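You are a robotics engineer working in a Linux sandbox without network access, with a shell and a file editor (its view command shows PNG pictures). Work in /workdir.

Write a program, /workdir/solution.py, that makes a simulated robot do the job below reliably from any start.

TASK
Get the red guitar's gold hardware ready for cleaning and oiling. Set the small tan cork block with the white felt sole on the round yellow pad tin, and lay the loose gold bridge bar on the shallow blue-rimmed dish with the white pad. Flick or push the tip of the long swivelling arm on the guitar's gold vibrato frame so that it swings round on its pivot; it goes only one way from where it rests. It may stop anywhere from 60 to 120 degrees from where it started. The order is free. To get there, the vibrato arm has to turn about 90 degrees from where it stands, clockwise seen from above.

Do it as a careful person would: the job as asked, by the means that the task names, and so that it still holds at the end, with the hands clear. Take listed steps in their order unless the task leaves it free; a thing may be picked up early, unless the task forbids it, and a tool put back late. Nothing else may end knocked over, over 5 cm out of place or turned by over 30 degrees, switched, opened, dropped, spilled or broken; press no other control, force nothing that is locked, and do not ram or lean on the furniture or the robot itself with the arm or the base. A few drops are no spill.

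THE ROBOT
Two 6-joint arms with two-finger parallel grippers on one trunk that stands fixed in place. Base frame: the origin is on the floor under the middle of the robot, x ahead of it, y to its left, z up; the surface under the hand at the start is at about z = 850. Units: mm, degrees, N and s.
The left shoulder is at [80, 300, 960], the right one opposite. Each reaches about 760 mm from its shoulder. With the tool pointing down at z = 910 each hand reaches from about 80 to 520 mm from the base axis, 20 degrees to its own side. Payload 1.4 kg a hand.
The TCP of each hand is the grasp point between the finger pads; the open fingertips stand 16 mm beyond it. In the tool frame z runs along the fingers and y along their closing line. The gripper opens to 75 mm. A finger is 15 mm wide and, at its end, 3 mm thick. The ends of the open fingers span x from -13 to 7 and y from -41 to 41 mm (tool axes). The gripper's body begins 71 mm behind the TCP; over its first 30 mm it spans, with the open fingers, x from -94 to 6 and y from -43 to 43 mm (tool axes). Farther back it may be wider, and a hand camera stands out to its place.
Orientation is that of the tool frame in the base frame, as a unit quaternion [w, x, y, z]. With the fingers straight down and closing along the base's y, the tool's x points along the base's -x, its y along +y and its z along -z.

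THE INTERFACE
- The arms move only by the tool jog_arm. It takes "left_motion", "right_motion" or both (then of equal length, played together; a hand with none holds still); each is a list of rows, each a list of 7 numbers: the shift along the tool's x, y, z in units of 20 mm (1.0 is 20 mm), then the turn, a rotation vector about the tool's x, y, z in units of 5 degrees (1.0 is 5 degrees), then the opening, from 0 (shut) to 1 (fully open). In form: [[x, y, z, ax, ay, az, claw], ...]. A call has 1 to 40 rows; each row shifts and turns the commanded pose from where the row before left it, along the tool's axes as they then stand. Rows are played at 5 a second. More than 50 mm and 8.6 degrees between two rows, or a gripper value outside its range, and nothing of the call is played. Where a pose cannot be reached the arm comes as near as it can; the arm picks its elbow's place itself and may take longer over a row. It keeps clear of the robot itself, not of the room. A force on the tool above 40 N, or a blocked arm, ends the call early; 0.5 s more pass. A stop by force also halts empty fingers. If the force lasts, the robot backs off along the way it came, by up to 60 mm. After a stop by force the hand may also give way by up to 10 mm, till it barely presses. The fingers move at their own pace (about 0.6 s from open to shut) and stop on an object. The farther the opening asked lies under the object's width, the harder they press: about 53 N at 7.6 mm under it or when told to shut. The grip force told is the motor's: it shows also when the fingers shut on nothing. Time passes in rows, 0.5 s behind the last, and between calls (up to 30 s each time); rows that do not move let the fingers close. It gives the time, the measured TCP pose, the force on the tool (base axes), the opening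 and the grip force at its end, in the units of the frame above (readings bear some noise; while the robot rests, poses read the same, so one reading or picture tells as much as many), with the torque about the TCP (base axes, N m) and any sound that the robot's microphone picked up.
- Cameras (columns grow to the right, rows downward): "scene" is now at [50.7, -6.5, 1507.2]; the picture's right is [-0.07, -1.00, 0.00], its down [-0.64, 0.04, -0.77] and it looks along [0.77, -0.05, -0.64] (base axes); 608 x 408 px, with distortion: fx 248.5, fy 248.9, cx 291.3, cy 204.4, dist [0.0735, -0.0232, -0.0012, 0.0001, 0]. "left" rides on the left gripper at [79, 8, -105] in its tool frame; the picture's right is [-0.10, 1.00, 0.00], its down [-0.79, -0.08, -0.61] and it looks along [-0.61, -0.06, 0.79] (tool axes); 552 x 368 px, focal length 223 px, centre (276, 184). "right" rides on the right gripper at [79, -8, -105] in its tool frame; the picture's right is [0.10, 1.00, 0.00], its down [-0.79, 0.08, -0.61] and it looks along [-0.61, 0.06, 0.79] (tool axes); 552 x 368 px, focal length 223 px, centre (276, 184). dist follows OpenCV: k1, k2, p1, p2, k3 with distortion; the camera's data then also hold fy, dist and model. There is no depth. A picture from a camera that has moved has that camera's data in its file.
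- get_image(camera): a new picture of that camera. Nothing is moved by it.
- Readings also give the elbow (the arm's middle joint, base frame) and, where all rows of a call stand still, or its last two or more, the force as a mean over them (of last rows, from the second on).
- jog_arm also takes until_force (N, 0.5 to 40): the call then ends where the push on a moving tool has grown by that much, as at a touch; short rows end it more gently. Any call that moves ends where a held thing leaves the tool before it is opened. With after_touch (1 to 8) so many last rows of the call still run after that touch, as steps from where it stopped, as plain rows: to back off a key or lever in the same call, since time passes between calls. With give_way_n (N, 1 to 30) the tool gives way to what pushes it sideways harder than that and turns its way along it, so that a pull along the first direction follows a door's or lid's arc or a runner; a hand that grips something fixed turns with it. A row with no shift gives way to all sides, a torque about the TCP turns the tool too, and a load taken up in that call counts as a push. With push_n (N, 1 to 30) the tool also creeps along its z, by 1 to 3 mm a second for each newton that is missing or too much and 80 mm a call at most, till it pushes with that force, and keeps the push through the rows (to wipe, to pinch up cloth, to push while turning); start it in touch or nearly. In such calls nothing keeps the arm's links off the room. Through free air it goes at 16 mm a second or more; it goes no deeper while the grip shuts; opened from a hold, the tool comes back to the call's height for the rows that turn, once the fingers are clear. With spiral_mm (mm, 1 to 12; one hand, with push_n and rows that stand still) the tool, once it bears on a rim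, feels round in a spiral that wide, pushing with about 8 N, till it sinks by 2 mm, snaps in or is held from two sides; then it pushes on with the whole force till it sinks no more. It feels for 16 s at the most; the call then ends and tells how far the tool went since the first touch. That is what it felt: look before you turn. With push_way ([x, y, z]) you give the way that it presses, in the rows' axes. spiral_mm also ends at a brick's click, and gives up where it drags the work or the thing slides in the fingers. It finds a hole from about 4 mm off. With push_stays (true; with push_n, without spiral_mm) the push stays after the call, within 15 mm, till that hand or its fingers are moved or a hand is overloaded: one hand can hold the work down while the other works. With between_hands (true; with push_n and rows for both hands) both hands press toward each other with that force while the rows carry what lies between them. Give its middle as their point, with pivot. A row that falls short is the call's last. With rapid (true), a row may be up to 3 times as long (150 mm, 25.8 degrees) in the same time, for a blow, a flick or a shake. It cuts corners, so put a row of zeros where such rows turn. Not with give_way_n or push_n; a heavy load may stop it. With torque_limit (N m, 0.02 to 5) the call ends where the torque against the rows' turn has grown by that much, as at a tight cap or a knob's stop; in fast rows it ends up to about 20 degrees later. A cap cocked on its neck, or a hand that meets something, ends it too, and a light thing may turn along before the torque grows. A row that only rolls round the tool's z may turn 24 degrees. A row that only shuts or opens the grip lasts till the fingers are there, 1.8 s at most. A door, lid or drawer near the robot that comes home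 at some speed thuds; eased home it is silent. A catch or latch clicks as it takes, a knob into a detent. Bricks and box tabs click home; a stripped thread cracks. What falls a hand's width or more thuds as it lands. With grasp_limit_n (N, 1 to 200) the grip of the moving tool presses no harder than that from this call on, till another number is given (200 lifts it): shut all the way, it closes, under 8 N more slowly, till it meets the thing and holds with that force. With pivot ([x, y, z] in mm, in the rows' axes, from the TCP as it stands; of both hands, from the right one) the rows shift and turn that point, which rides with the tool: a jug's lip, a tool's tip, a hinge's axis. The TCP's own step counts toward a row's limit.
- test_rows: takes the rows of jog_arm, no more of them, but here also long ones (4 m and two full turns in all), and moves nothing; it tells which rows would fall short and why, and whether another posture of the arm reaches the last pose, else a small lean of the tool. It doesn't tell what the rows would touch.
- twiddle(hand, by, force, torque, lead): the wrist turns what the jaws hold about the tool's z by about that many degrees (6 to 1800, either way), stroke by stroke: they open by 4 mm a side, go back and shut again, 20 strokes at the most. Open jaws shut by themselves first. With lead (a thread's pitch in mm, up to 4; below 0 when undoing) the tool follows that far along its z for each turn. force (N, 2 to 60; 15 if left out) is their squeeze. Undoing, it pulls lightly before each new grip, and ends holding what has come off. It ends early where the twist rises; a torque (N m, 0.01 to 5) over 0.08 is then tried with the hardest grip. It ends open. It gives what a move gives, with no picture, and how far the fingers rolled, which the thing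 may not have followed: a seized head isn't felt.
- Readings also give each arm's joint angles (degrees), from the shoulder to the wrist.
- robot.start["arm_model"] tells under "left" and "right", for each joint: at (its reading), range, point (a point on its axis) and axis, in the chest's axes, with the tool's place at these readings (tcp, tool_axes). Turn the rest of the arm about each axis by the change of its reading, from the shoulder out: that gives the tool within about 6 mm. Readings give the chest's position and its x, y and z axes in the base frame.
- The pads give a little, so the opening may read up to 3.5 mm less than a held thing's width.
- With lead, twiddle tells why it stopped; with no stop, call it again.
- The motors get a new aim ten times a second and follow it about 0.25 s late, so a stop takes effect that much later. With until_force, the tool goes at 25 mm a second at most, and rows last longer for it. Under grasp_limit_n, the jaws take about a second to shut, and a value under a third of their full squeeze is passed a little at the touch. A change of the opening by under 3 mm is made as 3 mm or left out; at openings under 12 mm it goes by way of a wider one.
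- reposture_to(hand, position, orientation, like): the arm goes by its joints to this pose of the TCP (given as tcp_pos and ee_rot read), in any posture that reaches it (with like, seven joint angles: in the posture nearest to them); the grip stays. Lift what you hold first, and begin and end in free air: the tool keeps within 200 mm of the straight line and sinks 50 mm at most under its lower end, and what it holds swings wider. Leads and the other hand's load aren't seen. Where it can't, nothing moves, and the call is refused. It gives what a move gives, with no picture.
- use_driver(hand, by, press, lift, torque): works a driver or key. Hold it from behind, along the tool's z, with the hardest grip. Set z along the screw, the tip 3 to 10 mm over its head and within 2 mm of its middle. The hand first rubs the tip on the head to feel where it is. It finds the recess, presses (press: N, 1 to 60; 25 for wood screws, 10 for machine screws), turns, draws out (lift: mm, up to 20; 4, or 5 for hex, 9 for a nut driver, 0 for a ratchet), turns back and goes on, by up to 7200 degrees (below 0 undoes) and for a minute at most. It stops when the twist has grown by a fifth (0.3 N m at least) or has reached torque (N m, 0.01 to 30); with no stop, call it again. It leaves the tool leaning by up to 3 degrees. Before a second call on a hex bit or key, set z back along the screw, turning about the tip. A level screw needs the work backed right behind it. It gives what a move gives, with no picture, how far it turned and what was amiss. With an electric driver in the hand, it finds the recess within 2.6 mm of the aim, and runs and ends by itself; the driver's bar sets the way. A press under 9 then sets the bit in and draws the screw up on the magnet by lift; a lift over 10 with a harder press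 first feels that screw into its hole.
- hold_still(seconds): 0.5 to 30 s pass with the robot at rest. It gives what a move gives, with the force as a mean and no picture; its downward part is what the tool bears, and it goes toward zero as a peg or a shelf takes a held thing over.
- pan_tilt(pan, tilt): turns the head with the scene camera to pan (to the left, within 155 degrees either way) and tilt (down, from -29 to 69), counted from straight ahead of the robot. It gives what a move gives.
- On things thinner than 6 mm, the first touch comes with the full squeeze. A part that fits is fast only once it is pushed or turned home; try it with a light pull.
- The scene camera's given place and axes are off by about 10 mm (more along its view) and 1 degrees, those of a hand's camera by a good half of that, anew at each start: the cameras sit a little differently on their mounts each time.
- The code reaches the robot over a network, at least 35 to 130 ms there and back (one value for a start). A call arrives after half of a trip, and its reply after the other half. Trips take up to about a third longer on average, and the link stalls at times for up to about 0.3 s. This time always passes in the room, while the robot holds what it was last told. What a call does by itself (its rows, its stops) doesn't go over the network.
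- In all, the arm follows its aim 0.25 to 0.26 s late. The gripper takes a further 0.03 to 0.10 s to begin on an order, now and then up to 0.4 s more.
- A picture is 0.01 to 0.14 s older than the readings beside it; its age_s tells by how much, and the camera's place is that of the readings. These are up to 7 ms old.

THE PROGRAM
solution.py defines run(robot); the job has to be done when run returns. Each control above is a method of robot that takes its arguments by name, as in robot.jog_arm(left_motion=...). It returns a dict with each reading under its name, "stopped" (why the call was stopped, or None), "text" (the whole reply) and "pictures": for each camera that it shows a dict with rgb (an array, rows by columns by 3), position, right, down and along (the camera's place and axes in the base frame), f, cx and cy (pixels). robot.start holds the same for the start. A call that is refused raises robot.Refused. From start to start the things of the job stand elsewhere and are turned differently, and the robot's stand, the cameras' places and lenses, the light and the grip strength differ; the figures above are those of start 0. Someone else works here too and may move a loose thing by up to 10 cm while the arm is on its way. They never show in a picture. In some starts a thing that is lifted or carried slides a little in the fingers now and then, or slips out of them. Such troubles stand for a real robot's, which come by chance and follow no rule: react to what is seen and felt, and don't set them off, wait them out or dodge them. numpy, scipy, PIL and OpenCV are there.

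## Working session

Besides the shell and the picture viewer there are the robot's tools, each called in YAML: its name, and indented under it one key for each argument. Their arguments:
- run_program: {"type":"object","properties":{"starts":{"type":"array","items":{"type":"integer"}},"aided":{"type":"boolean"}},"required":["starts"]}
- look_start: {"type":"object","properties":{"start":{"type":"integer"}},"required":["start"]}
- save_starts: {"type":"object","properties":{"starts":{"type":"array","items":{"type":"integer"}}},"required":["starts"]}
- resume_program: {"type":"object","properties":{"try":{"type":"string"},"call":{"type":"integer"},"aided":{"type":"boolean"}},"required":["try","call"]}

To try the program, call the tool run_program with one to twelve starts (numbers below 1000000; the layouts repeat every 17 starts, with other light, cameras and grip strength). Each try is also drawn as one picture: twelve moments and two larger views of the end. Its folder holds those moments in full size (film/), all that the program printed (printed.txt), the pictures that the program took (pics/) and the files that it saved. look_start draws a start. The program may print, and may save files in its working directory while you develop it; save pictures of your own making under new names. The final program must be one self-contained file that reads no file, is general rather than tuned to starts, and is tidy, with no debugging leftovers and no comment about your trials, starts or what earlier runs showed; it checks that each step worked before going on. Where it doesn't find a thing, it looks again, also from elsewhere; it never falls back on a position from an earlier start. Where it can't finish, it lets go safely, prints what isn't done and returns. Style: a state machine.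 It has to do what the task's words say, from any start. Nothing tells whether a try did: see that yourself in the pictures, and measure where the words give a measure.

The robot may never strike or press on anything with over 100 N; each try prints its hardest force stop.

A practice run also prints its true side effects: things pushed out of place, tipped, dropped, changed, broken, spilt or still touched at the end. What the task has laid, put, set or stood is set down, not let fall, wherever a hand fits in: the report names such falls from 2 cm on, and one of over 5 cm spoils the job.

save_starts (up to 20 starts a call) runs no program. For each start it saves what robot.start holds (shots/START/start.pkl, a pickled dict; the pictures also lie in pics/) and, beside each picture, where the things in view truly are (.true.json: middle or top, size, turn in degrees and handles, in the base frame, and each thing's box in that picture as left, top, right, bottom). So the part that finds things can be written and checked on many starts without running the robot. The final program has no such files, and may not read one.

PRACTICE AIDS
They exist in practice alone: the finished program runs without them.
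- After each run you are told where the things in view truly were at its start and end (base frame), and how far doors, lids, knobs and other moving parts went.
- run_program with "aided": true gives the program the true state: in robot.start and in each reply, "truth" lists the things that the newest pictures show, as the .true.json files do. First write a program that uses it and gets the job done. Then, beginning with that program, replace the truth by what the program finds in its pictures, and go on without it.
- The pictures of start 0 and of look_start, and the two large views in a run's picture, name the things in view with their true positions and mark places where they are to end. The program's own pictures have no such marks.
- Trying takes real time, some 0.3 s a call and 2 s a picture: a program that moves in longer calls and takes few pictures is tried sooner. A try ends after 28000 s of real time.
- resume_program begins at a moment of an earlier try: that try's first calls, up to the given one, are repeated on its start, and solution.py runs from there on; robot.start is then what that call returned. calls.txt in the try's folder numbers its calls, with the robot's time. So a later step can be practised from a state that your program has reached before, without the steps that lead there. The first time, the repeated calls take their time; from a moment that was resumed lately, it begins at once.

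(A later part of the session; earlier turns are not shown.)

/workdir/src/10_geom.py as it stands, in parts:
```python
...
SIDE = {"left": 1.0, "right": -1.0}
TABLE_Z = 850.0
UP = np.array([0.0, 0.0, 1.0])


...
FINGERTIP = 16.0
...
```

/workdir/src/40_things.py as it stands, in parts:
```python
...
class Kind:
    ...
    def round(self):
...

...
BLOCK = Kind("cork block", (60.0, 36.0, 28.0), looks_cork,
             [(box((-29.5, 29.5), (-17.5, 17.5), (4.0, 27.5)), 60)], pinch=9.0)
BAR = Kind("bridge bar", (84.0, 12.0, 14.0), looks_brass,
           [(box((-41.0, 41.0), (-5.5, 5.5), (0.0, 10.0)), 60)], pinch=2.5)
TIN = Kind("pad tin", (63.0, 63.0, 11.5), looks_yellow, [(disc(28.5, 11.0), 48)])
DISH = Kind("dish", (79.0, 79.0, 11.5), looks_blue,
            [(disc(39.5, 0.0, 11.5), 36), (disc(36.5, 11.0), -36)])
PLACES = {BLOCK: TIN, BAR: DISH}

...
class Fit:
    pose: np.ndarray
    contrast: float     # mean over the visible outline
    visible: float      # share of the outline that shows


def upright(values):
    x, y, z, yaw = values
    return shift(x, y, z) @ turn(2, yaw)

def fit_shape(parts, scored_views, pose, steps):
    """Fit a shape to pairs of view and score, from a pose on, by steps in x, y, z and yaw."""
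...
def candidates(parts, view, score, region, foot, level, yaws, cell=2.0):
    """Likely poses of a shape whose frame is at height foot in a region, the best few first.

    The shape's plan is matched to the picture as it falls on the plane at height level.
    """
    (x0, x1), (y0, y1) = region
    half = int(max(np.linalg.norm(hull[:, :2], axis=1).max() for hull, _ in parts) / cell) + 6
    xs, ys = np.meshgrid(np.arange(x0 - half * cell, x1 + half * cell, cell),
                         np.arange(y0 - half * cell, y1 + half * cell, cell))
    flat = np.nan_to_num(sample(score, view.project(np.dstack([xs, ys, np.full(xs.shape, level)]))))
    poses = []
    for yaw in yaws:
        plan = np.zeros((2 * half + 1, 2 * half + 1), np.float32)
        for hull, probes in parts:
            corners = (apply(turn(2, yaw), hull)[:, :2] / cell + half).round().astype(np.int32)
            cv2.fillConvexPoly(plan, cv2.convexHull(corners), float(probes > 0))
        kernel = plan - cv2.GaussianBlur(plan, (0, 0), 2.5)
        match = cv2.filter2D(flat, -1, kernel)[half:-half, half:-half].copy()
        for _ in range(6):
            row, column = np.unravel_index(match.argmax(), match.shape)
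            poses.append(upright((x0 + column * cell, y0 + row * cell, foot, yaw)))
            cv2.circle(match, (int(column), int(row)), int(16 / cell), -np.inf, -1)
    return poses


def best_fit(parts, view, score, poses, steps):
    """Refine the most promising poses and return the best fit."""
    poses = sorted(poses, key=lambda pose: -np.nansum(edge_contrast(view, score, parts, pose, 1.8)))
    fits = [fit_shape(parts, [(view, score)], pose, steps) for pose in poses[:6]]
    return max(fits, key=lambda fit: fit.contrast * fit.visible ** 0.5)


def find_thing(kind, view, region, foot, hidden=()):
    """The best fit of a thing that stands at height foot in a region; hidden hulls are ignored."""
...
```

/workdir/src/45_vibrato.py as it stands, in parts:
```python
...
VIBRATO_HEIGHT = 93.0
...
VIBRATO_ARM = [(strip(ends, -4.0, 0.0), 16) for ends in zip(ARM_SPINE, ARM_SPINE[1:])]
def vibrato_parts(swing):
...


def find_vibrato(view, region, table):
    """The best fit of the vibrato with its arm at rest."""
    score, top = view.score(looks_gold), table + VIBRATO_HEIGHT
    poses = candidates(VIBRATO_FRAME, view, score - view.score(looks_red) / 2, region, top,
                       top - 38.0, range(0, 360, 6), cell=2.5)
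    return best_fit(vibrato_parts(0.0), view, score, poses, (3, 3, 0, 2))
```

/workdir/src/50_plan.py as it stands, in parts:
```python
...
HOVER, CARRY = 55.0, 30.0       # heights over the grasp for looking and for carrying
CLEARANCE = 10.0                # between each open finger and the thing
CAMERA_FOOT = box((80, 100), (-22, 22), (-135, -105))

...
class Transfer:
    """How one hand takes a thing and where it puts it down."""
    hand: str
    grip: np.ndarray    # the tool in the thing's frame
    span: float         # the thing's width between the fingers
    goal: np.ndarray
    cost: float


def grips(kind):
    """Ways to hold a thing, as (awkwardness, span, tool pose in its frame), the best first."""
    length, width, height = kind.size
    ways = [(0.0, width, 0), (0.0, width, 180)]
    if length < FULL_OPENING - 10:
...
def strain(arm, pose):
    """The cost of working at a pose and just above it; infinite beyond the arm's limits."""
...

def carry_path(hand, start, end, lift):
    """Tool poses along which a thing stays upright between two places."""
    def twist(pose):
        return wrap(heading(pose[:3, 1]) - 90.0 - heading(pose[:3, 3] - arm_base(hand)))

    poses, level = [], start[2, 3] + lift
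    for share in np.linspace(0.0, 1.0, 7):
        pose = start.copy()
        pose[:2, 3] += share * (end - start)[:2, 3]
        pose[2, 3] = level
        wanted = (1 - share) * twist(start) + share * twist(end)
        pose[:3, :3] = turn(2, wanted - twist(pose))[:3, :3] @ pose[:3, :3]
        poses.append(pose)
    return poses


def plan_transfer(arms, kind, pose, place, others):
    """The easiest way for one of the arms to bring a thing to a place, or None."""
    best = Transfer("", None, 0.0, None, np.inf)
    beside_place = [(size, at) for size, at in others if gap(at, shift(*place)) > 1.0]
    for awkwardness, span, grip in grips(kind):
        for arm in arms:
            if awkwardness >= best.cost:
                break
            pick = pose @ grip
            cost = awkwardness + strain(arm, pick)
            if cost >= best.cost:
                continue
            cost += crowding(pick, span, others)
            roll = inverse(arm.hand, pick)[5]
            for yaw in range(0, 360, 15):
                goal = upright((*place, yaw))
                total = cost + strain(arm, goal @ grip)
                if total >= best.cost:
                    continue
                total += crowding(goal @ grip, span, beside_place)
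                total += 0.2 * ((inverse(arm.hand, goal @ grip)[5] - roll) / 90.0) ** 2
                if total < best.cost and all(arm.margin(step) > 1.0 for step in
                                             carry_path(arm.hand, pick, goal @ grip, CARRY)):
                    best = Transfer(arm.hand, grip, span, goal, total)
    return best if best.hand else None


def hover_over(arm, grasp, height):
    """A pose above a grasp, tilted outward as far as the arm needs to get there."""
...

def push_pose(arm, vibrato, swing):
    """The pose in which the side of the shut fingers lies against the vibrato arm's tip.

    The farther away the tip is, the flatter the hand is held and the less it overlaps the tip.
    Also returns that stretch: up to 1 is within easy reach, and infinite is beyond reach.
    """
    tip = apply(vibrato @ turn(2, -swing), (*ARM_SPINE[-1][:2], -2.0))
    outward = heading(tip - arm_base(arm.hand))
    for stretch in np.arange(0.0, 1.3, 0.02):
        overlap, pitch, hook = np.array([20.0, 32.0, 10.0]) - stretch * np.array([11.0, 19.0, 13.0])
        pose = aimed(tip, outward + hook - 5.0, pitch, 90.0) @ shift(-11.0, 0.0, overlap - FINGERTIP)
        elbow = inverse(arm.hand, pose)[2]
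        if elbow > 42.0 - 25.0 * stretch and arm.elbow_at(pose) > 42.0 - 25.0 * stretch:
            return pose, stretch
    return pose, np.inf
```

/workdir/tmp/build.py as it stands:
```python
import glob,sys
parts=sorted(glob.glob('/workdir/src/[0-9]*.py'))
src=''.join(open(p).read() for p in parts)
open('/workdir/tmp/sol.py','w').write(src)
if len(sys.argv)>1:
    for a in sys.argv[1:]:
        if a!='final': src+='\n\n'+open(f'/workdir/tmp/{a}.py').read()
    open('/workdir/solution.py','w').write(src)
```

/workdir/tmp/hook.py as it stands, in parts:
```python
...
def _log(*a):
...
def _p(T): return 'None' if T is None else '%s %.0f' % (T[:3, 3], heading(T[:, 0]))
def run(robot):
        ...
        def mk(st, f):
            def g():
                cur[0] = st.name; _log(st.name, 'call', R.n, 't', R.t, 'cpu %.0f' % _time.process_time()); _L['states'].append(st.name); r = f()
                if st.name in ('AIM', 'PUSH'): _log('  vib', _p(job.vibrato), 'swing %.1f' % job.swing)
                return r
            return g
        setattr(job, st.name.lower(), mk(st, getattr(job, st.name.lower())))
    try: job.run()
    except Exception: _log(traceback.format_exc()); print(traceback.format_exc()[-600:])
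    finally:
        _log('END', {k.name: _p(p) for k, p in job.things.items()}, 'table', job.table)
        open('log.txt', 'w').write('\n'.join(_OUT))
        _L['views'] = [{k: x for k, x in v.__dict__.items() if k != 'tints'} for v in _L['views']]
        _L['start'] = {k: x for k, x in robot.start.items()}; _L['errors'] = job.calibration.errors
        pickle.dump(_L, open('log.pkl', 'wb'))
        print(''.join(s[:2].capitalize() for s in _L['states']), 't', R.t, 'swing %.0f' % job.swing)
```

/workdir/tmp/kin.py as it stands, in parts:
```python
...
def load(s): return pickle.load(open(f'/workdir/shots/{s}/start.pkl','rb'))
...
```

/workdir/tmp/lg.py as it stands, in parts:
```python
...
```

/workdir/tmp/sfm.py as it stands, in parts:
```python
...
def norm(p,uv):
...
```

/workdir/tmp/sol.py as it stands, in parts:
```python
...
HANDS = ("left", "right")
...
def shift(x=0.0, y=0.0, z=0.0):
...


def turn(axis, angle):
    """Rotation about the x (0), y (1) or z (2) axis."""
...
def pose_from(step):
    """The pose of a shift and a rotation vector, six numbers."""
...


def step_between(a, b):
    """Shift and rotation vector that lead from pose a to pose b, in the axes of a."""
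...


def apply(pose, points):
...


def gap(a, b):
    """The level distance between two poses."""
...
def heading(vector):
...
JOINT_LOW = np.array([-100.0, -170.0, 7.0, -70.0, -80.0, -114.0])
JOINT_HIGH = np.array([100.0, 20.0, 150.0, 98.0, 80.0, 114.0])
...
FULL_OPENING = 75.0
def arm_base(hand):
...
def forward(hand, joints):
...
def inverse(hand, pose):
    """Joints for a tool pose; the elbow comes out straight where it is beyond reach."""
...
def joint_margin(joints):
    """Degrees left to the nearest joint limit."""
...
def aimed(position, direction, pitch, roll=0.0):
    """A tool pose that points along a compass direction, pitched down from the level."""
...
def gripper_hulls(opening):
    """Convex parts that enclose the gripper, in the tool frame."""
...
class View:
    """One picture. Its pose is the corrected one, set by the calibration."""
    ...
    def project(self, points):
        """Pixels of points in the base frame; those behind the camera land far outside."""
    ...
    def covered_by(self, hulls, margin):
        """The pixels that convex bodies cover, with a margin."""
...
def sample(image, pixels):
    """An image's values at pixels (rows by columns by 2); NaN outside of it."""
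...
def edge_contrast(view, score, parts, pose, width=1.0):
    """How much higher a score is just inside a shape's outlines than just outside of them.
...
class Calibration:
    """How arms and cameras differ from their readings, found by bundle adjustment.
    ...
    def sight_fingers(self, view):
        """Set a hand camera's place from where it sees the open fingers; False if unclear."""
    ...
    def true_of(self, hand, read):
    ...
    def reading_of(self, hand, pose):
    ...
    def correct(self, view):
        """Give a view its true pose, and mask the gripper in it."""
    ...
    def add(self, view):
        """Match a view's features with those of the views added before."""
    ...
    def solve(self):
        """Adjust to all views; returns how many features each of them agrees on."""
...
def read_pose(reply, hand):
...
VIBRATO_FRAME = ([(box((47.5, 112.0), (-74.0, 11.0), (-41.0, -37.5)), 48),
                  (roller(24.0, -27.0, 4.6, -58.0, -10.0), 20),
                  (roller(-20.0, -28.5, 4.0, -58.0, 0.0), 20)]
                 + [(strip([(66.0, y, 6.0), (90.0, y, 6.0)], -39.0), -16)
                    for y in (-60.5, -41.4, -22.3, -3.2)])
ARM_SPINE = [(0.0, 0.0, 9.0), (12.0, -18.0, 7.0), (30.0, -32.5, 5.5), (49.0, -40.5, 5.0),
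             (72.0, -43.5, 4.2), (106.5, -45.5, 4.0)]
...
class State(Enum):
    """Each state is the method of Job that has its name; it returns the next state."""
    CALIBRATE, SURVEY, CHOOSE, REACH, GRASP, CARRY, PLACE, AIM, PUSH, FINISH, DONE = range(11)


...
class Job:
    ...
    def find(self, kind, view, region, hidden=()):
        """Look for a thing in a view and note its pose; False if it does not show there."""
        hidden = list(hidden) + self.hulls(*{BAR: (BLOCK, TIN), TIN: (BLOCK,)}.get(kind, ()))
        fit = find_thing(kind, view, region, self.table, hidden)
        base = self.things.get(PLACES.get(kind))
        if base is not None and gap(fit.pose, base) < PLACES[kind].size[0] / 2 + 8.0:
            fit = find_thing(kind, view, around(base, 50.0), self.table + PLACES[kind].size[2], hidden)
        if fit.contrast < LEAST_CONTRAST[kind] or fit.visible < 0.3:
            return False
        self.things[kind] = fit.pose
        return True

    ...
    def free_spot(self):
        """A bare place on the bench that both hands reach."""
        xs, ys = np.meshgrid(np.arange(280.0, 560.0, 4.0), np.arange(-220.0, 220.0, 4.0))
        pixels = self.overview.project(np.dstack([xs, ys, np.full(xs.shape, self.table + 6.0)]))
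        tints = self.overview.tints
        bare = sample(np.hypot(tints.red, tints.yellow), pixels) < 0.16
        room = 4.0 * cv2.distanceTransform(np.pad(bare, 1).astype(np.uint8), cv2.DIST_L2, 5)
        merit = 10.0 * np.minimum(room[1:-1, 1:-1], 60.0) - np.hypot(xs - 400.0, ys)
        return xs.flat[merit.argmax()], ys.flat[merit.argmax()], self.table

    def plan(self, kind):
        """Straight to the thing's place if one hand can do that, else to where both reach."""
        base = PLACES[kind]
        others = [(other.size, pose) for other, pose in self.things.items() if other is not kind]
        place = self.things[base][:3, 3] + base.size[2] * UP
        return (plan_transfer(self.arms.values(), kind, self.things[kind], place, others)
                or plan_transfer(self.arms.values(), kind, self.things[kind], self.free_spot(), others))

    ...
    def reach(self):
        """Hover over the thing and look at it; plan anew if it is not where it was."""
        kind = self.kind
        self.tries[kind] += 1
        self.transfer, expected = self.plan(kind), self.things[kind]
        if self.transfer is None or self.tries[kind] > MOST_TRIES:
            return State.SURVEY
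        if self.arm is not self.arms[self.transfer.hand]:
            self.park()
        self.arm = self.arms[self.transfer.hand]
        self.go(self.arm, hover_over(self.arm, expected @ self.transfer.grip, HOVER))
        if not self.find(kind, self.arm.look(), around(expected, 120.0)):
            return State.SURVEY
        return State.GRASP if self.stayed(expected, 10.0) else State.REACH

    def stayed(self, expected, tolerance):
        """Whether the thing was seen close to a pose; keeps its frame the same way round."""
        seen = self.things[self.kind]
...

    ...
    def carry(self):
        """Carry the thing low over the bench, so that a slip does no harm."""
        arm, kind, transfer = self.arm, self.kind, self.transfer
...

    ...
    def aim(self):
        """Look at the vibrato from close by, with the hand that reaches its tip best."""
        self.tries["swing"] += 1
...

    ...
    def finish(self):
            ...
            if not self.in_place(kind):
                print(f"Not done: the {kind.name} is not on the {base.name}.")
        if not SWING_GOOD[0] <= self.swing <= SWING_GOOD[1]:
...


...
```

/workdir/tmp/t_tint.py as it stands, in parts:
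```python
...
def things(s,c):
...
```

```bash
cd /workdir && cat > src/30_arm.py <<'E'


# ---------------------------------------------------------------------------- arms

class Arm:
    """Moves one arm between true poses."""

    LAG = np.array([0.2, 0.6, 0.45, 0.45, 0.3, 0.4])    # how far friction holds each joint back

    def __init__(self, robot, hand, calibration):
        self.robot, self.hand, self.calibration = robot, hand, calibration
        self.reply = robot.start
        self.command = read_pose(robot.start, hand)
        self.opening = FULL_OPENING

    @property
    def reading(self):
        return read_pose(self.reply, self.hand)

    @property
    def pose(self):
        return self.calibration.true_of(self.hand, self.reading)

    @property
    def width(self):
        return self.reply[self.hand + "_gripper_width"]

    def read_joints(self, pose):
        """The joints as they read at a true pose."""
        return inverse(self.hand, self.calibration.reading_of(self.hand, pose))

    def margin(self, pose):
        """Degrees to the nearest joint limit, for the true joints and the read ones."""
        return min(joint_margin(inverse(self.hand, pose)), joint_margin(self.read_joints(pose)))

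    def _play(self, commands, **options):
        """Play one row for each commanded pose; False if the arm was stopped on the way."""
        for first in range(0, len(commands), 40):
            poses = [self.command] + commands[first:first + 40]
            rows = [(step_between(a, b) / [20, 20, 20, 5, 5, 5]).tolist()
                    + [self.opening / FULL_OPENING] for a, b in zip(poses, poses[1:])]
            self.reply = self.robot.jog_arm(**{self.hand + "_motion": rows}, **options)
            if self.reply["stopped"] or "out of reach" in self.reply["text"]:
                self.command = self.reading
                return False
            self.command = poses[-1]
        return True

    def _commands(self, path):
        """Commanded joints for a path of read joints; each joint is led by its lag."""
        lead = inverse(self.hand, self.command) - path[0]
        most = np.clip(np.abs(lead), self.LAG, 2.5 * self.LAG)
        low, high = np.where(lead < 0, -most, -self.LAG), np.where(lead > 0, most, self.LAG)
        commands = [path[0] + lead]
        for before, joints in zip(path, path[1:]):
            lead = np.clip(lead + 4.0 * (joints - before), low, high)
            commands.append(np.clip(joints + lead, JOINT_LOW, JOINT_HIGH))
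        return np.array(commands)

    def move(self, *poses, stride=40.0, **options):
        """Pass through poses by the joints, at most stride mm a row.

        A nearly straight elbow is moved slowly, as the hand would swing otherwise.
        """
        corners = [inverse(self.hand, self.reading)] + [
            np.clip(self.read_joints(pose), JOINT_LOW, JOINT_HIGH) for pose in poses]
        path = self._commands(np.concatenate(
            [np.linspace(a, b, 8, endpoint=False) for a, b in zip(corners, corners[1:])]
            + [corners[-1:]]))
        tools = [forward(self.hand, joints) for joints in path]
        steps = np.array([step_between(a, b) for a, b in zip(tools, tools[1:])])
        elbow = np.array([min(joints[2], inverse(self.hand, self.calibration.true_of(self.hand, tool))[2])
                          for joints, tool in zip(path, tools)])
        rows = np.max([np.linalg.norm(steps[:, :3], axis=1) / stride,
                       np.linalg.norm(steps[:, 3:], axis=1) / 7.5,
                       np.abs(np.diff(elbow)) / np.maximum((elbow[1:] - 8.0) / 7.0, 1.0)], axis=0)
        clock = np.r_[0.0, np.cumsum(rows + 1e-6)]
        ticks = np.linspace(0.0, clock[-1], int(np.ceil(clock[-1])) + 1)[1:]
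        joints = np.array([np.interp(ticks, clock, column) for column in path.T]).T
        return self._play([forward(self.hand, q) for q in joints], **options)

    def travel(self, pose, floor):
        """Go to a pose in free air, keeping the TCP above a height on the way."""
        way = []
        if gap(pose, self.pose) > 60.0:
            for joints in np.linspace(inverse(self.hand, self.pose), inverse(self.hand, pose), 6)[1:-1]:
                tcp = forward(self.hand, joints)[:3, 3]
                reach = np.linalg.norm((tcp - arm_base(self.hand))[:2])
                joints[1] -= np.degrees(max(0.0, floor - tcp[2]) / reach)
                way.append(forward(self.hand, joints))
        return self.move(*way, pose)

    def miss(self, pose):
        return np.linalg.norm((pose - self.pose)[:3, 3])

    def settle(self, pose, tolerance=2.0, tries=4, stride=8.0):
        """Move to a pose until the tool is close to it; returns the rest in mm."""
        for _ in range(tries):
            if self.miss(pose) < tolerance or not self.move(pose, stride=stride):
                break
        return self.miss(pose)

    def grip(self, opening):
        """Open or shut the fingers and wait for them, with the arm at ease where it is."""
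        self.opening = opening
        at_ease = self.reading @ pose_from(0.3 * step_between(self.reading, self.command))
        return self._play([at_ease] * 3)

    def look(self):
        picture = self.robot.get_image(camera=self.hand)["pictures"][self.hand]
        return self.calibration.correct(View(self.hand, picture, self.width))
E
cd tmp && python3 build.py && python3 - <<'E'
from lg import *
from kin import load
import itertools
st=load(0);C=Calibration(st)
for h in HANDS: C.sight_fingers(C.correct(View(h,st['pictures'][h],75)))
class R: start=st
arms={h:Arm(R,h,C) for h in HANDS}
def view_at(h,pose,opening):
    v=View(h,st['pictures'][h],opening);v.pose=pose@C.mount[h];v.clear=~v.covered_by([apply(pose,x) for x in gripper_hulls(opening)],2);return v
cases=[('right',0),('left',0),('left',100),('left',200)]
res=[]
for back,aside,up,yaw,pitch,roll in itertools.product((70,100,130),(-60,-30,0,30),(70,100,130),(0,10,20,30),(20,30,40),(80,)):
    vis=[];el=[];dist=[];elev=[]
    for h,dy in cases:
        vib=shift(855,6+dy,944)@turn(2,-112.5);M=apply(vib@turn(2,-50),(65,-28,0));o=heading(M-arm_base(h))
        pose=aimed(M+apply(turn(2,o),(-back,aside,up)),o+yaw,pitch,roll);el.append(inverse(h,pose)[2] if joint_margin(inverse(h,pose))>5 else 0)
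        if el[-1]<30: break
        v=view_at(h,pose,11)
        pts=np.concatenate([apply(vib@turn(2,-s),[(x,y,0) for x,y,_ in ARM_SPINE[2:]]) for s in range(0,131,10)]+[apply(vib,VIBRATO_FRAME[0][0])])
        vis.append(np.nan_to_num(sample(v.clear.astype(np.float32),v.project(pts)[None])).mean());d=v.pose[:3,3]-M;dist.append(np.linalg.norm(d));elev.append(np.degrees(np.arcsin(d[2]/dist[-1])))
    else: res.append((min(vis),max(dist),min(elev),min(el),back,aside,up,yaw,pitch))
res=np.array(res);res=res[res[:,0]>.93];res=res[np.argsort(res[:,1]**2/np.sin(np.radians(res[:,2])))]
np.set_printoptions(precision=2);print(res[:14])
E
```

```text
[[  0.94 224.77  22.63  31.31  70.    30.    70.     0.    20.  ]
 [  0.95 255.53  27.23  35.03 100.     0.   100.    10.    20.  ]
 [  0.97 277.69  32.16  36.58 100.    30.   130.     0.    20.  ]
 [  0.97 261.68  26.53  44.1  100.    30.   100.     0.    20.  ]
 [  1.   264.15  26.29  37.19 100.    30.   100.    10.    20.  ]
 [  0.95 284.01  28.17  31.51 130.     0.   100.    10.    30.  ]
 [  0.98 304.55  32.74  31.27 130.    30.   130.     0.    30.  ]
 [  0.97 295.93  29.84  45.13 130.     0.   130.    10.    20.  ]
 [  0.94 248.28  20.29  49.7  100.    30.    70.     0.    20.  ]
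 [  0.95 288.26  27.71  41.15 130.    30.   100.     0.    30.  ]
 [  1.   299.71  29.45  33.34 130.     0.   130.    20.    20.  ]
 [  0.97 300.06  29.38  52.49 130.    30.   130.     0.    20.  ]
 [  1.   303.4   29.05  46.9  130.    30.   130.    10.    20.  ]
 [  0.97 280.96  24.49  51.67 130.     0.   100.    10.    20.  ]]
```

```bash
cd /workdir && python3 - <<'E'
p='/workdir/src/50_plan.py'; s=open(p).read()
a=s.index("def push_pose(")
s=s[:a]+'''def push_pose(arm, vibrato, swing, aside=0.0):
    """The pose in which the fingers' edge lies against the vibrato arm's tip, or aside of it.

    The hand is rolled so that its camera clears the guitar, while the slightly parted fingers
    still make a tall face. The farther away the tip is, the flatter the hand is held and the
    less it overlaps the tip. Also returns that stretch, which is infinite beyond reach.
    """
    tip = apply(vibrato @ turn(2, -swing), (*ARM_SPINE[-1][:2], 0.0))
    outward = heading(tip - arm_base(arm.hand))
    for stretch in np.arange(0.0, 1.4, 0.02):
        overlap, pitch, hook = np.array([19.0, 24.0, 5.0]) - stretch * np.array([9.0, 12.0, 13.0])
        pose = (shift(*tip) @ turn(2, outward + hook) @ shift(y=-12.0 - aside)
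                @ turn(1, pitch + 90.0) @ turn(2, PUSH_ROLL) @ shift(3.0, 0.0, overlap - FINGERTIP))
        if min(inverse(arm.hand, pose)[2], arm.read_joints(pose)[2]) > 42.0 - 22.0 * stretch:
            return pose, stretch
    return pose, np.inf


def vibrato_lookouts(hand, vibrato, swing):
    """Tool poses that show the arm's whole arc from above, and its tip from close by."""
    def facing(point, back, aside, up, yaw):
        outward = heading(point - arm_base(hand))
        back += max(0.0, np.linalg.norm((point - arm_base(hand))[:2]) - back - 700.0)
        return aimed(point + apply(turn(2, outward), (-back, aside, up)), outward + yaw, 20.0, 80.0)

    return (facing(apply(vibrato @ turn(2, -50.0), (65.0, -28.0, 0.0)), 100.0, 15.0, 100.0, 8.0),
            facing(apply(vibrato @ turn(2, -swing), (*ARM_SPINE[-1][:2], 0.0)), 30.0, -15.0, 50.0, 5.0))
'''
s=s.replace('''CAMERA_FOOT =''','''PUSH_ROLL, PUSH_OPENING = 65.0, 11.0
CAMERA_FOOT =''')
s=s.replace('''def carry_path(hand, start, end, lift):
    """Tool poses along which a thing stays upright between two places."""''','''def carry_path(hand, start, end, level):
    """Tool poses at one level along which a thing stays upright between two places."""''')
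s=s.replace("poses, level = [], start[2, 3] + lift","poses = []")
s=s.replace('''                if total < best.cost and all(arm.margin(step) > 1.0 for step in
                                             carry_path(arm.hand, pick, goal @ grip, CARRY)):
''','''                if total < best.cost and all(arm.margin(step) > 1.0 for step in carry_path(
                        arm.hand, pick, goal @ grip, pick[2, 3] + CARRY)):
''')
open(p,'w').write(s)
p='/workdir/src/45_vibrato.py'; s=open(p).read()
s+='''

def measure_swing(views, vibrato):
    """The swing at which the arm shows best in some views, and its contrast there."""
    swings, contrasts = np.arange(-4.0, 134.0), []
    for view in views:
        score = view.score(looks_gold)
        contrasts.append([edge_contrast(view, score, VIBRATO_ARM[1:], vibrato @ turn(2, -swing))
                          for swing in swings])
    merit = np.nan_to_num(contrasts).mean((0, 2))
    return swings[merit.argmax()], merit.max()
'''
open(p,'w').write(s)
E
cat > src/60_job.py <<'E'


# ---------------------------------------------------------------------------- the job

class State(Enum):
    """Each state is the method of Job that has its name; it returns the next state."""
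    (CALIBRATE, SURVEY, SEARCH, CHOOSE, AIM, PUSH, GAUGE,
     REACH, GRASP, CARRY, PLACE, FINISH, DONE) = range(13)


BENCH = ((300.0, 625.0), (-560.0, 560.0))
GUITAR_AREA = ((600.0, 1000.0), (-450.0, 450.0))
HEAD_POSES = ((0.0, 46.0), (20.0, 50.0), (-20.0, 50.0), (0.0, 36.0))
# For the left hand: x, y, z, direction, pitch and roll. The right hand mirrors them.
PARK = (330.0, 420.0, 990.0, 20.0, 80.0, 0.0)
SWEEP = ((380.0, 260.0, 960.0, -10.0, 82.0, 0.0), (450.0, 190.0, 950.0, -20.0, 72.0, 45.0),
         (480.0, 130.0, 990.0, -28.0, 55.0, 85.0), (560.0, 170.0, 1030.0, -15.0, 35.0, 40.0),
         (500.0, 230.0, 1000.0, -5.0, 45.0, -10.0), (520.0, 110.0, 950.0, -30.0, 58.0, -30.0),
         (410.0, 130.0, 990.0, -18.0, 62.0, -80.0))
LEAST_CONTRAST = {BLOCK: 0.38, BAR: 0.42, TIN: 0.28, DISH: 0.12}
LOOKALIKES = {BAR: (BLOCK, TIN), TIN: (BLOCK,)}
CENTRED = 14.0                  # how far off its place's middle a thing may end
SWING_AIM, SWING_GOOD = 82.0, (70.0, 112.0)
MOST_TRIES = 8


def station(hand, x, y, z, direction, pitch, roll):
    side = SIDE[hand]
    return aimed((x, side * y, z), side * direction, pitch, side * roll)


def around(pose, radius):
    x, y = pose[:2, 3]
    return (x - radius, x + radius), (y - radius, y + radius)


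class Job:
    def __init__(self, robot):
        self.robot = robot
        self.calibration = Calibration(robot.start)
        self.arms = {hand: Arm(robot, hand, self.calibration) for hand in HANDS}
        self.things = {}            # the pose of each kind as last seen
        self.overview = None        # the newest picture of the head
        self.vibrato, self.swing = None, 0.0
        self.tries = Counter()
        self.kind = self.transfer = self.arm = None

    def run(self):
        state = State.CALIBRATE
        while state is not State.DONE:
            try:
                state = getattr(self, state.name.lower())()
            except self.robot.Refused as refusal:
                print(f"A call was refused: {refusal}")
                state = State.DONE if state is State.FINISH else State.FINISH

    # ------------------------------------------------------------------ seeing

    def look_with_head(self, pan, tilt):
        self.robot.pan_tilt(pan=pan, tilt=tilt)
        picture = self.robot.get_image(camera="scene")["pictures"]["scene"]
        return self.calibration.correct(View("scene", picture))

    def hulls(self, *kinds):
        return [apply(self.things[kind], kind.hull) for kind in kinds if kind in self.things]

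    def find(self, kind, view, region, hidden=(), least_visible=0.3):
        """Look for a thing in a view and note its pose; False if it does not show there."""
        hidden = list(hidden) + self.hulls(*LOOKALIKES.get(kind, ()))
        fit = find_thing(kind, view, region, TABLE_Z, hidden)
        base = PLACES.get(kind)
        if base in self.things:
            length, _, height = base.size
            on_top = find_thing(kind, view, around(self.things[base], 25.0), TABLE_Z + height, hidden)
            if (gap(on_top.pose, self.things[base]) < length / 2 - 5.0
                    and on_top.merit > 0.75 * fit.merit):
                fit = on_top
        if fit.contrast < LEAST_CONTRAST[kind] or fit.visible < least_visible:
            return False
        self.things[kind] = fit.pose
        return True

    def stayed(self, expected, tolerance):
        """Whether the thing was seen close to a pose; keeps its frame the same way round."""
        seen = self.things[self.kind]
        if seen[:2, 0] @ expected[:2, 0] < 0:
            seen = self.things[self.kind] = seen @ turn(2, 180.0)
        step = step_between(expected, seen)
        return np.linalg.norm(step[:3]) < tolerance and abs(step[5]) < tolerance

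    def in_place(self, kind):
        base = PLACES[kind]
        return (kind in self.things and base in self.things
                and gap(self.things[kind], self.things[base]) < CENTRED)

    def free_spot(self):
        """A bare place on the bench that both hands reach."""
        xs, ys = np.meshgrid(np.arange(280.0, 560.0, 4.0), np.arange(-220.0, 220.0, 4.0))
        pixels = self.overview.project(np.dstack([xs, ys, np.full(xs.shape, TABLE_Z + 6.0)]))
        tints = self.overview.tints
        bare = sample(np.hypot(tints.red, tints.yellow), pixels) < 0.16
        room = 4.0 * cv2.distanceTransform(np.pad(bare, 1).astype(np.uint8), cv2.DIST_L2, 5)
        merit = 10.0 * np.minimum(room[1:-1, 1:-1], 60.0) - np.hypot(xs - 400.0, ys)
        return xs.flat[merit.argmax()], ys.flat[merit.argmax()], TABLE_Z

    # ------------------------------------------------------------------ moving

    def park(self, but=None):
        for hand, arm in self.arms.items():
            if arm is not but and gap(arm.pose, station(hand, *PARK)) > 25.0:
                arm.travel(station(hand, *PARK))

    def plan(self, kind):
        """Straight to the thing's place if one hand can do that, else to where both reach."""
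        base, arms, pose = PLACES[kind], self.arms.values(), self.things[kind]
        others = [(other.size, at) for other, at in self.things.items() if other is not kind]
        return (plan_transfer(arms, kind, pose, self.things[base][:3, 3] + base.size[2] * UP, others)
                or plan_transfer(arms, kind, pose, self.free_spot(), others))

    def holding(self):
        return self.arm.opening == 0.0 and abs(self.arm.width - self.transfer.span + 1.0) < 6.0

    def let_go(self):
        """Set down what is held where it is, open the fingers and rise."""
        arm, transfer = self.arm, self.transfer
        if self.holding():
            foot = (arm.pose @ np.linalg.inv(transfer.grip))[2, 3]
            ground = transfer.goal[2, 3] if gap(arm.pose, transfer.goal) < 40.0 else TABLE_Z
            arm.settle(shift(z=ground - 1.5 - foot) @ arm.pose, 2.5, tries=2, stride=5.0)
        if arm.opening == 0.0:
            arm.grip(transfer.opening)
        foot = (arm.pose @ np.linalg.inv(transfer.grip))[2, 3]
        low = shift(z=TABLE_Z + 5.0 - foot) @ arm.pose
        arm.move(shift(z=CARRY + 10.0) @ low, hover_over(arm, low, HOVER + 10.0), stride=20.0)
        arm.grip(FULL_OPENING)

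    # ------------------------------------------------------------------ states: overview

    def calibrate(self):
        """Take pictures from varied postures of both arms and adjust everything to them."""
        calibration = self.calibration
        self.tries["calibration"] += 1
        for arm in self.arms.values():
            arm.move(shift(z=max(0.0, TRAVEL_Z - arm.pose[2, 3])) @ arm.pose)
        self.park()
        for hand, arm in self.arms.items():
            sighted = calibration.sight_fingers(
                calibration.correct(View(hand, self.robot.start["pictures"][hand], arm.width)))
            for pose in SWEEP:
                arm.travel(shift(x=30.0 * (self.tries["calibration"] - 1)) @ station(hand, *pose))
                view = arm.look()
                sighted = sighted or calibration.sight_fingers(view)
                calibration.add(calibration.correct(view))
            self.park()
        calibration.add(self.look_with_head(*HEAD_POSES[0]))
        if np.median(calibration.solve()) < 20 and self.tries["calibration"] < 2:
            return State.CALIBRATE
        return State.SURVEY

    def survey(self):
        """Find everything afresh with the head; a place under its thing needs no finding."""
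        self.park()
        missing = [BLOCK, TIN, BAR, DISH]
        for pan, tilt in HEAD_POSES:
            view = self.overview = self.look_with_head(pan, tilt)
            if self.vibrato is None:
                fit = find_vibrato(view, GUITAR_AREA)
                self.vibrato = fit.pose if fit.contrast > 0.24 else None
            for kind in list(missing):
                covered = any(base is kind and thing not in missing and self.in_place(thing)
                              for thing, base in PLACES.items())
                if covered or self.find(kind, view, BENCH):
                    missing.remove(kind)
            if not missing and self.vibrato is not None:
                return State.CHOOSE
        for kind in missing:
            self.things.pop(kind, None)
        return State.SEARCH

    def search(self):
        """Look for what the head did not find with the hands' cameras."""
        self.tries["search"] += 1
        if self.tries["search"] > 3:
            return State.CHOOSE
        for (hand, arm), pose in itertools.product(self.arms.items(), SWEEP):
            self.park(but=arm)
            arm.travel(station(hand, *pose))
            view = arm.look()
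            if self.vibrato is None:
                fit = find_vibrato(view, GUITAR_AREA)
                self.vibrato = fit.pose if fit.contrast > 0.3 and fit.visible > 0.8 else None
            if all([kind in self.things or self.find(kind, view, BENCH, least_visible=0.8)
                    for kind in (BLOCK, TIN, BAR, DISH)]) and self.vibrato is not None:
                break
        return State.CHOOSE

    def choose(self):
        if self.vibrato is not None and self.swing < SWING_GOOD[0] and self.tries["swing"] < MOST_TRIES:
            return State.AIM
        for kind in sorted(PLACES, key=lambda kind: self.tries[kind] // 3):
            if (kind in self.things and PLACES[kind] in self.things and not self.in_place(kind)
                    and self.tries[kind] < MOST_TRIES):
                self.kind = kind
                return State.REACH
        return State.FINISH

    def finish(self):
        if self.transfer is not None and self.arm.opening == 0.0:
            self.let_go()
        self.park()
        for kind, base in PLACES.items():
            if not self.in_place(kind):
                print(f"Not done: the {kind.name} is not on the {base.name}.")
        if not SWING_GOOD[0] <= self.swing <= SWING_GOOD[1]:
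            print("Not done: the vibrato arm is not seen to stand about 90 degrees round.")
        return State.DONE

    # ------------------------------------------------------------------ states: vibrato arm

    def aim(self):
        """Look at the vibrato from close by, with the hand that reaches its tip best."""
        self.tries["swing"] += 1
        arm = self.arm = min(self.arms.values(),
                             key=lambda one: push_pose(one, self.vibrato, self.swing)[1])
        self.park(but=arm)
        views, arm.opening = [], PUSH_OPENING
        for pose in vibrato_lookouts(arm.hand, self.vibrato, self.swing):
            arm.travel(pose)
            views.append(arm.look())
            self.calibration.add(views[-1])
        self.calibration.solve()
        scored = [(view, view.score(looks_gold)) for view in views]
        fit = fit_shape(vibrato_parts(self.swing), scored, self.vibrato, (3, 3, 3, 1.5))
        self.vibrato = fit.pose
        self.debug = fit.contrast, fit.visible, measure_swing(views, self.vibrato)
        return State.PUSH

    def push(self):
        """Lower the fingers beside the tip and lead it along its arc, as far as they reach."""
        arm = self.arm
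        beside, first_stretch = push_pose(arm, self.vibrato, self.swing, aside=12.0)
        arm.move(shift(z=30.0) @ beside, stride=15.0)
        if arm.settle(beside, 3.0) < 8.0:
            for swing in np.linspace(self.swing, SWING_AIM, int((SWING_AIM - self.swing) / 5.0) + 2):
                pose, stretch = push_pose(arm, self.vibrato, swing)
                if stretch > max(0.9, first_stretch + 0.1) or arm.settle(pose, 5.0, 2, 5.0) > 12.0:
                    break
        away = arm.pose @ shift(-10.0, 0.0, -6.0)
        arm.move(away, shift(z=40.0) @ away @ shift(z=-15.0), stride=10.0)
        return State.GAUGE

    def gauge(self):
        """Measure how far the arm has swung."""
        arm, views = self.arm, []
        for pose in vibrato_lookouts(arm.hand, self.vibrato, 60.0)[::-1]:
            arm.move(pose)
            views.append(arm.look())
        self.swing, contrast = self.debug = measure_swing(views, self.vibrato)
        arm.opening = FULL_OPENING
        return State.SURVEY

    # ------------------------------------------------------------------ states: pick and place

    def reach(self):
        """Hover over the thing and look at it; plan anew if it is not where it was."""
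        kind = self.kind
        self.tries[kind] += 1
        self.transfer, expected = self.plan(kind), self.things[kind]
        if self.transfer is None or self.tries[kind] > MOST_TRIES:
            return State.SURVEY
        arm = self.arm = self.arms[self.transfer.hand]
        self.park(but=arm)
        arm.travel(hover_over(arm, expected @ self.transfer.grip, HOVER))
        if not self.find(kind, arm.look(), around(expected, 120.0)):
            return State.SURVEY
        return State.GRASP if self.stayed(expected, 10.0) else State.REACH

    def grasp(self):
        """Look once more from just above the thing, then go down and grip it."""
        arm, kind, transfer = self.arm, self.kind, self.transfer
        expected = self.things[kind]
        arm.settle(shift(z=kind.size[2] - kind.pinch + 10.0) @ expected @ transfer.grip, 3.0, stride=15.0)
        if not (self.find(kind, arm.look(), around(expected, 30.0)) and self.stayed(expected, 6.0)):
            self.let_go()
            return State.REACH
        arm.opening = transfer.opening
        if arm.settle(self.things[kind] @ transfer.grip, stride=6.0) < 6.0:
            arm.grip(0.0)
            if self.holding():
                transfer.grip = np.linalg.solve(self.things[kind], arm.pose)
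                return State.CARRY
        self.let_go()
        return State.SURVEY

    def carry(self):
        """Carry the thing low over the bench, so that a slip does no harm."""
        arm, transfer = self.arm, self.transfer
        ends = arm.pose, transfer.goal @ transfer.grip
        path, lift = carry_path(arm.hand, *ends, 0.0), CARRY
        for other, pose in self.things.items():
            if other is not self.kind and min(gap(pose, step) for step in path) < 100.0:
                lift = max(lift, pose[2, 3] - TABLE_Z + other.size[2] + 13.0)
        path = carry_path(arm.hand, *ends, TABLE_Z + lift + transfer.grip[2, 3])
        if arm.settle(path[0], 4.0, 2, stride=12.0) < 12.0 and self.holding():
            if arm.move(*path[1:], stride=20.0) and self.holding():
                return State.PLACE
        self.let_go()
        return State.SURVEY

    def place(self):
        """Check that the place is still there, centre the thing over it and set it down."""
        arm, kind, transfer, base = self.arm, self.kind, self.transfer, PLACES[self.kind]
        if transfer.goal[2, 3] > TABLE_Z:
            view = arm.look()
            self.things[kind] = view.tool @ np.linalg.inv(transfer.grip)
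            if not (self.find(base, view, around(transfer.goal, 20.0), self.hulls(kind))
                    or self.find(base, view, around(transfer.goal, 120.0), self.hulls(kind))):
                self.find(base, self.look_with_head(*HEAD_POSES[0]), around(transfer.goal, 120.0))
            moved = shift(*(self.things[base] - transfer.goal)[:2, 3]) @ transfer.goal
            if gap(moved, transfer.goal) < 15.0:
                transfer.goal = moved
            elif np.isfinite(strain(arm, moved @ transfer.grip)) and self.tries[kind] < MOST_TRIES:
                self.tries[kind] += 1
                transfer.goal = moved
                return State.CARRY
            else:
                transfer.goal[2, 3] = TABLE_Z
        arm.settle(shift(z=8.0) @ transfer.goal @ transfer.grip, 3.0, 3)
        self.let_go()
        self.things[kind] = transfer.goal
        return State.SURVEY


def run(robot):
    Job(robot).run()
E
python3 - <<'E'
p='/workdir/src/50_plan.py'; s=open(p).read()
s=s.replace('''    cost: float

''','''    cost: float

    @property
    def opening(self):
        return min(self.span + 2 * CLEARANCE, FULL_OPENING)

''',1)
open(p,'w').write(s)
p='/workdir/src/30_arm.py'; s=open(p).read()
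s=s.replace('''def travel(self, pose, floor):
        """Go to a pose in free air, keeping the TCP above a height on the way."""''','''def travel(self, pose):
        """Go to a pose in free air, keeping the TCP high on the way."""''').replace("floor - tcp[2]","TRAVEL_Z - tcp[2]")
open(p,'w').write(s)
p='/workdir/src/10_geom.py'; s=open(p).read()
s=s.replace("TABLE_Z = 850.0\n","TABLE_Z = 850.0\nTRAVEL_Z = TABLE_Z + 100.0\n")
open(p,'w').write(s)
p='/workdir/src/40_things.py'; s=open(p).read()
s=s.replace('''    visible: float      # share of the outline that shows
''','''    visible: float      # share of the outline that shows

    @property
    def merit(self):
        return self.contrast * self.visible ** 0.5
''').replace("key=lambda fit: fit.contrast * fit.visible ** 0.5","key=lambda fit: fit.merit").replace("PLACES = {BLOCK: TIN, BAR: DISH}","PLACES = {BAR: DISH, BLOCK: TIN}")
open(p,'w').write(s)
p='/workdir/src/45_vibrato.py'; s=open(p).read()
s=s.replace("def find_vibrato(view, region, table):","def find_vibrato(view, region):").replace("table + VIBRATO_HEIGHT","TABLE_Z + VIBRATO_HEIGHT")
open(p,'w').write(s)
p='/workdir/tmp/hook.py'; s=open(p).read()
s=s.replace("if st.name in ('AIM', 'PUSH'): _log('  vib', _p(job.vibrato), 'swing %.1f' % job.swing)","if st.name in ('AIM', 'GAUGE'): _log('  vib', _p(job.vibrato), 'swing %.1f' % job.swing, getattr(job, 'debug', ''), [x['now'] for x in R.last_truth or [] if x['name'] == 'vibrato arm'])").replace(", 'table', job.table","")
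open(p,'w').write(s)
E
cd tmp && python3 build.py hook && python3 - <<'E'
from lg import *
from kin import load
for s,cases in ((0,[('right',0),('left',0)]),(1,[('left',100)]),(3,[('left',100)]),(11,[('left',100)]),(12,[('left',100)]),(4,[('left',200)])):
    st=load(s);C=Calibration(st)
    class R: start=st
    for h,dy in cases:
        arm=Arm(R,h,C);vib=shift(855,6+dy,940)@turn(2,-112.5)
        print(s,h,dy,[round(push_pose(arm,vib,t)[1],2) for t in range(0,91,10)],'beside',push_pose(arm,vib,0,12)[1],[[round(inverse(h,p)[2]) for p in vibrato_lookouts(h,vib,t)] for t in (0,60)])
E
```

```text
0 right 0 [np.float64(0.66), np.float64(0.54), np.float64(0.5), np.float64(0.52), np.float64(0.58), np.float64(0.7), np.float64(0.9), np.float64(1.18), inf, inf] beside 0.66 [[39, 43], [39, 43]]
0 left 0 [inf, inf, np.float64(1.04), np.float64(0.78), np.float64(0.6), np.float64(0.5), np.float64(0.44), np.float64(0.46), np.float64(0.5), np.float64(0.62)] beside inf [[45, 43], [45, 43]]
1 left 100 [np.float64(0.92), np.float64(0.64), np.float64(0.42), np.float64(0.28), np.float64(0.16), np.float64(0.1), np.float64(0.1), np.float64(0.12), np.float64(0.2), np.float64(0.32)] beside 0.9 [[59, 43], [59, 57]]
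3 left 100 [np.float64(0.92), np.float64(0.64), np.float64(0.42), np.float64(0.28), np.float64(0.16), np.float64(0.1), np.float64(0.1), np.float64(0.12), np.float64(0.2), np.float64(0.32)] beside 0.9 [[59, 43], [59, 57]]
11 left 100 [np.float64(0.92), np.float64(0.64), np.float64(0.42), np.float64(0.28), np.float64(0.16), np.float64(0.1), np.float64(0.1), np.float64(0.12), np.float64(0.2), np.float64(0.32)] beside 0.9 [[59, 43], [59, 57]]
12 left 100 [np.float64(0.92), np.float64(0.64), np.float64(0.42), np.float64(0.28), np.float64(0.16), np.float64(0.1), np.float64(0.1), np.float64(0.12), np.float64(0.2), np.float64(0.32)] beside 0.9 [[59, 43], [59, 57]]
4 left 200 [np.float64(0.46), np.float64(0.26), np.float64(0.12), np.float64(0.0), np.float64(0.0), np.float64(0.0), np.float64(0.0), np.float64(0.0), np.float64(0.08), np.float64(0.22)] beside 0.48 [[67, 43], [67, 63]]
```

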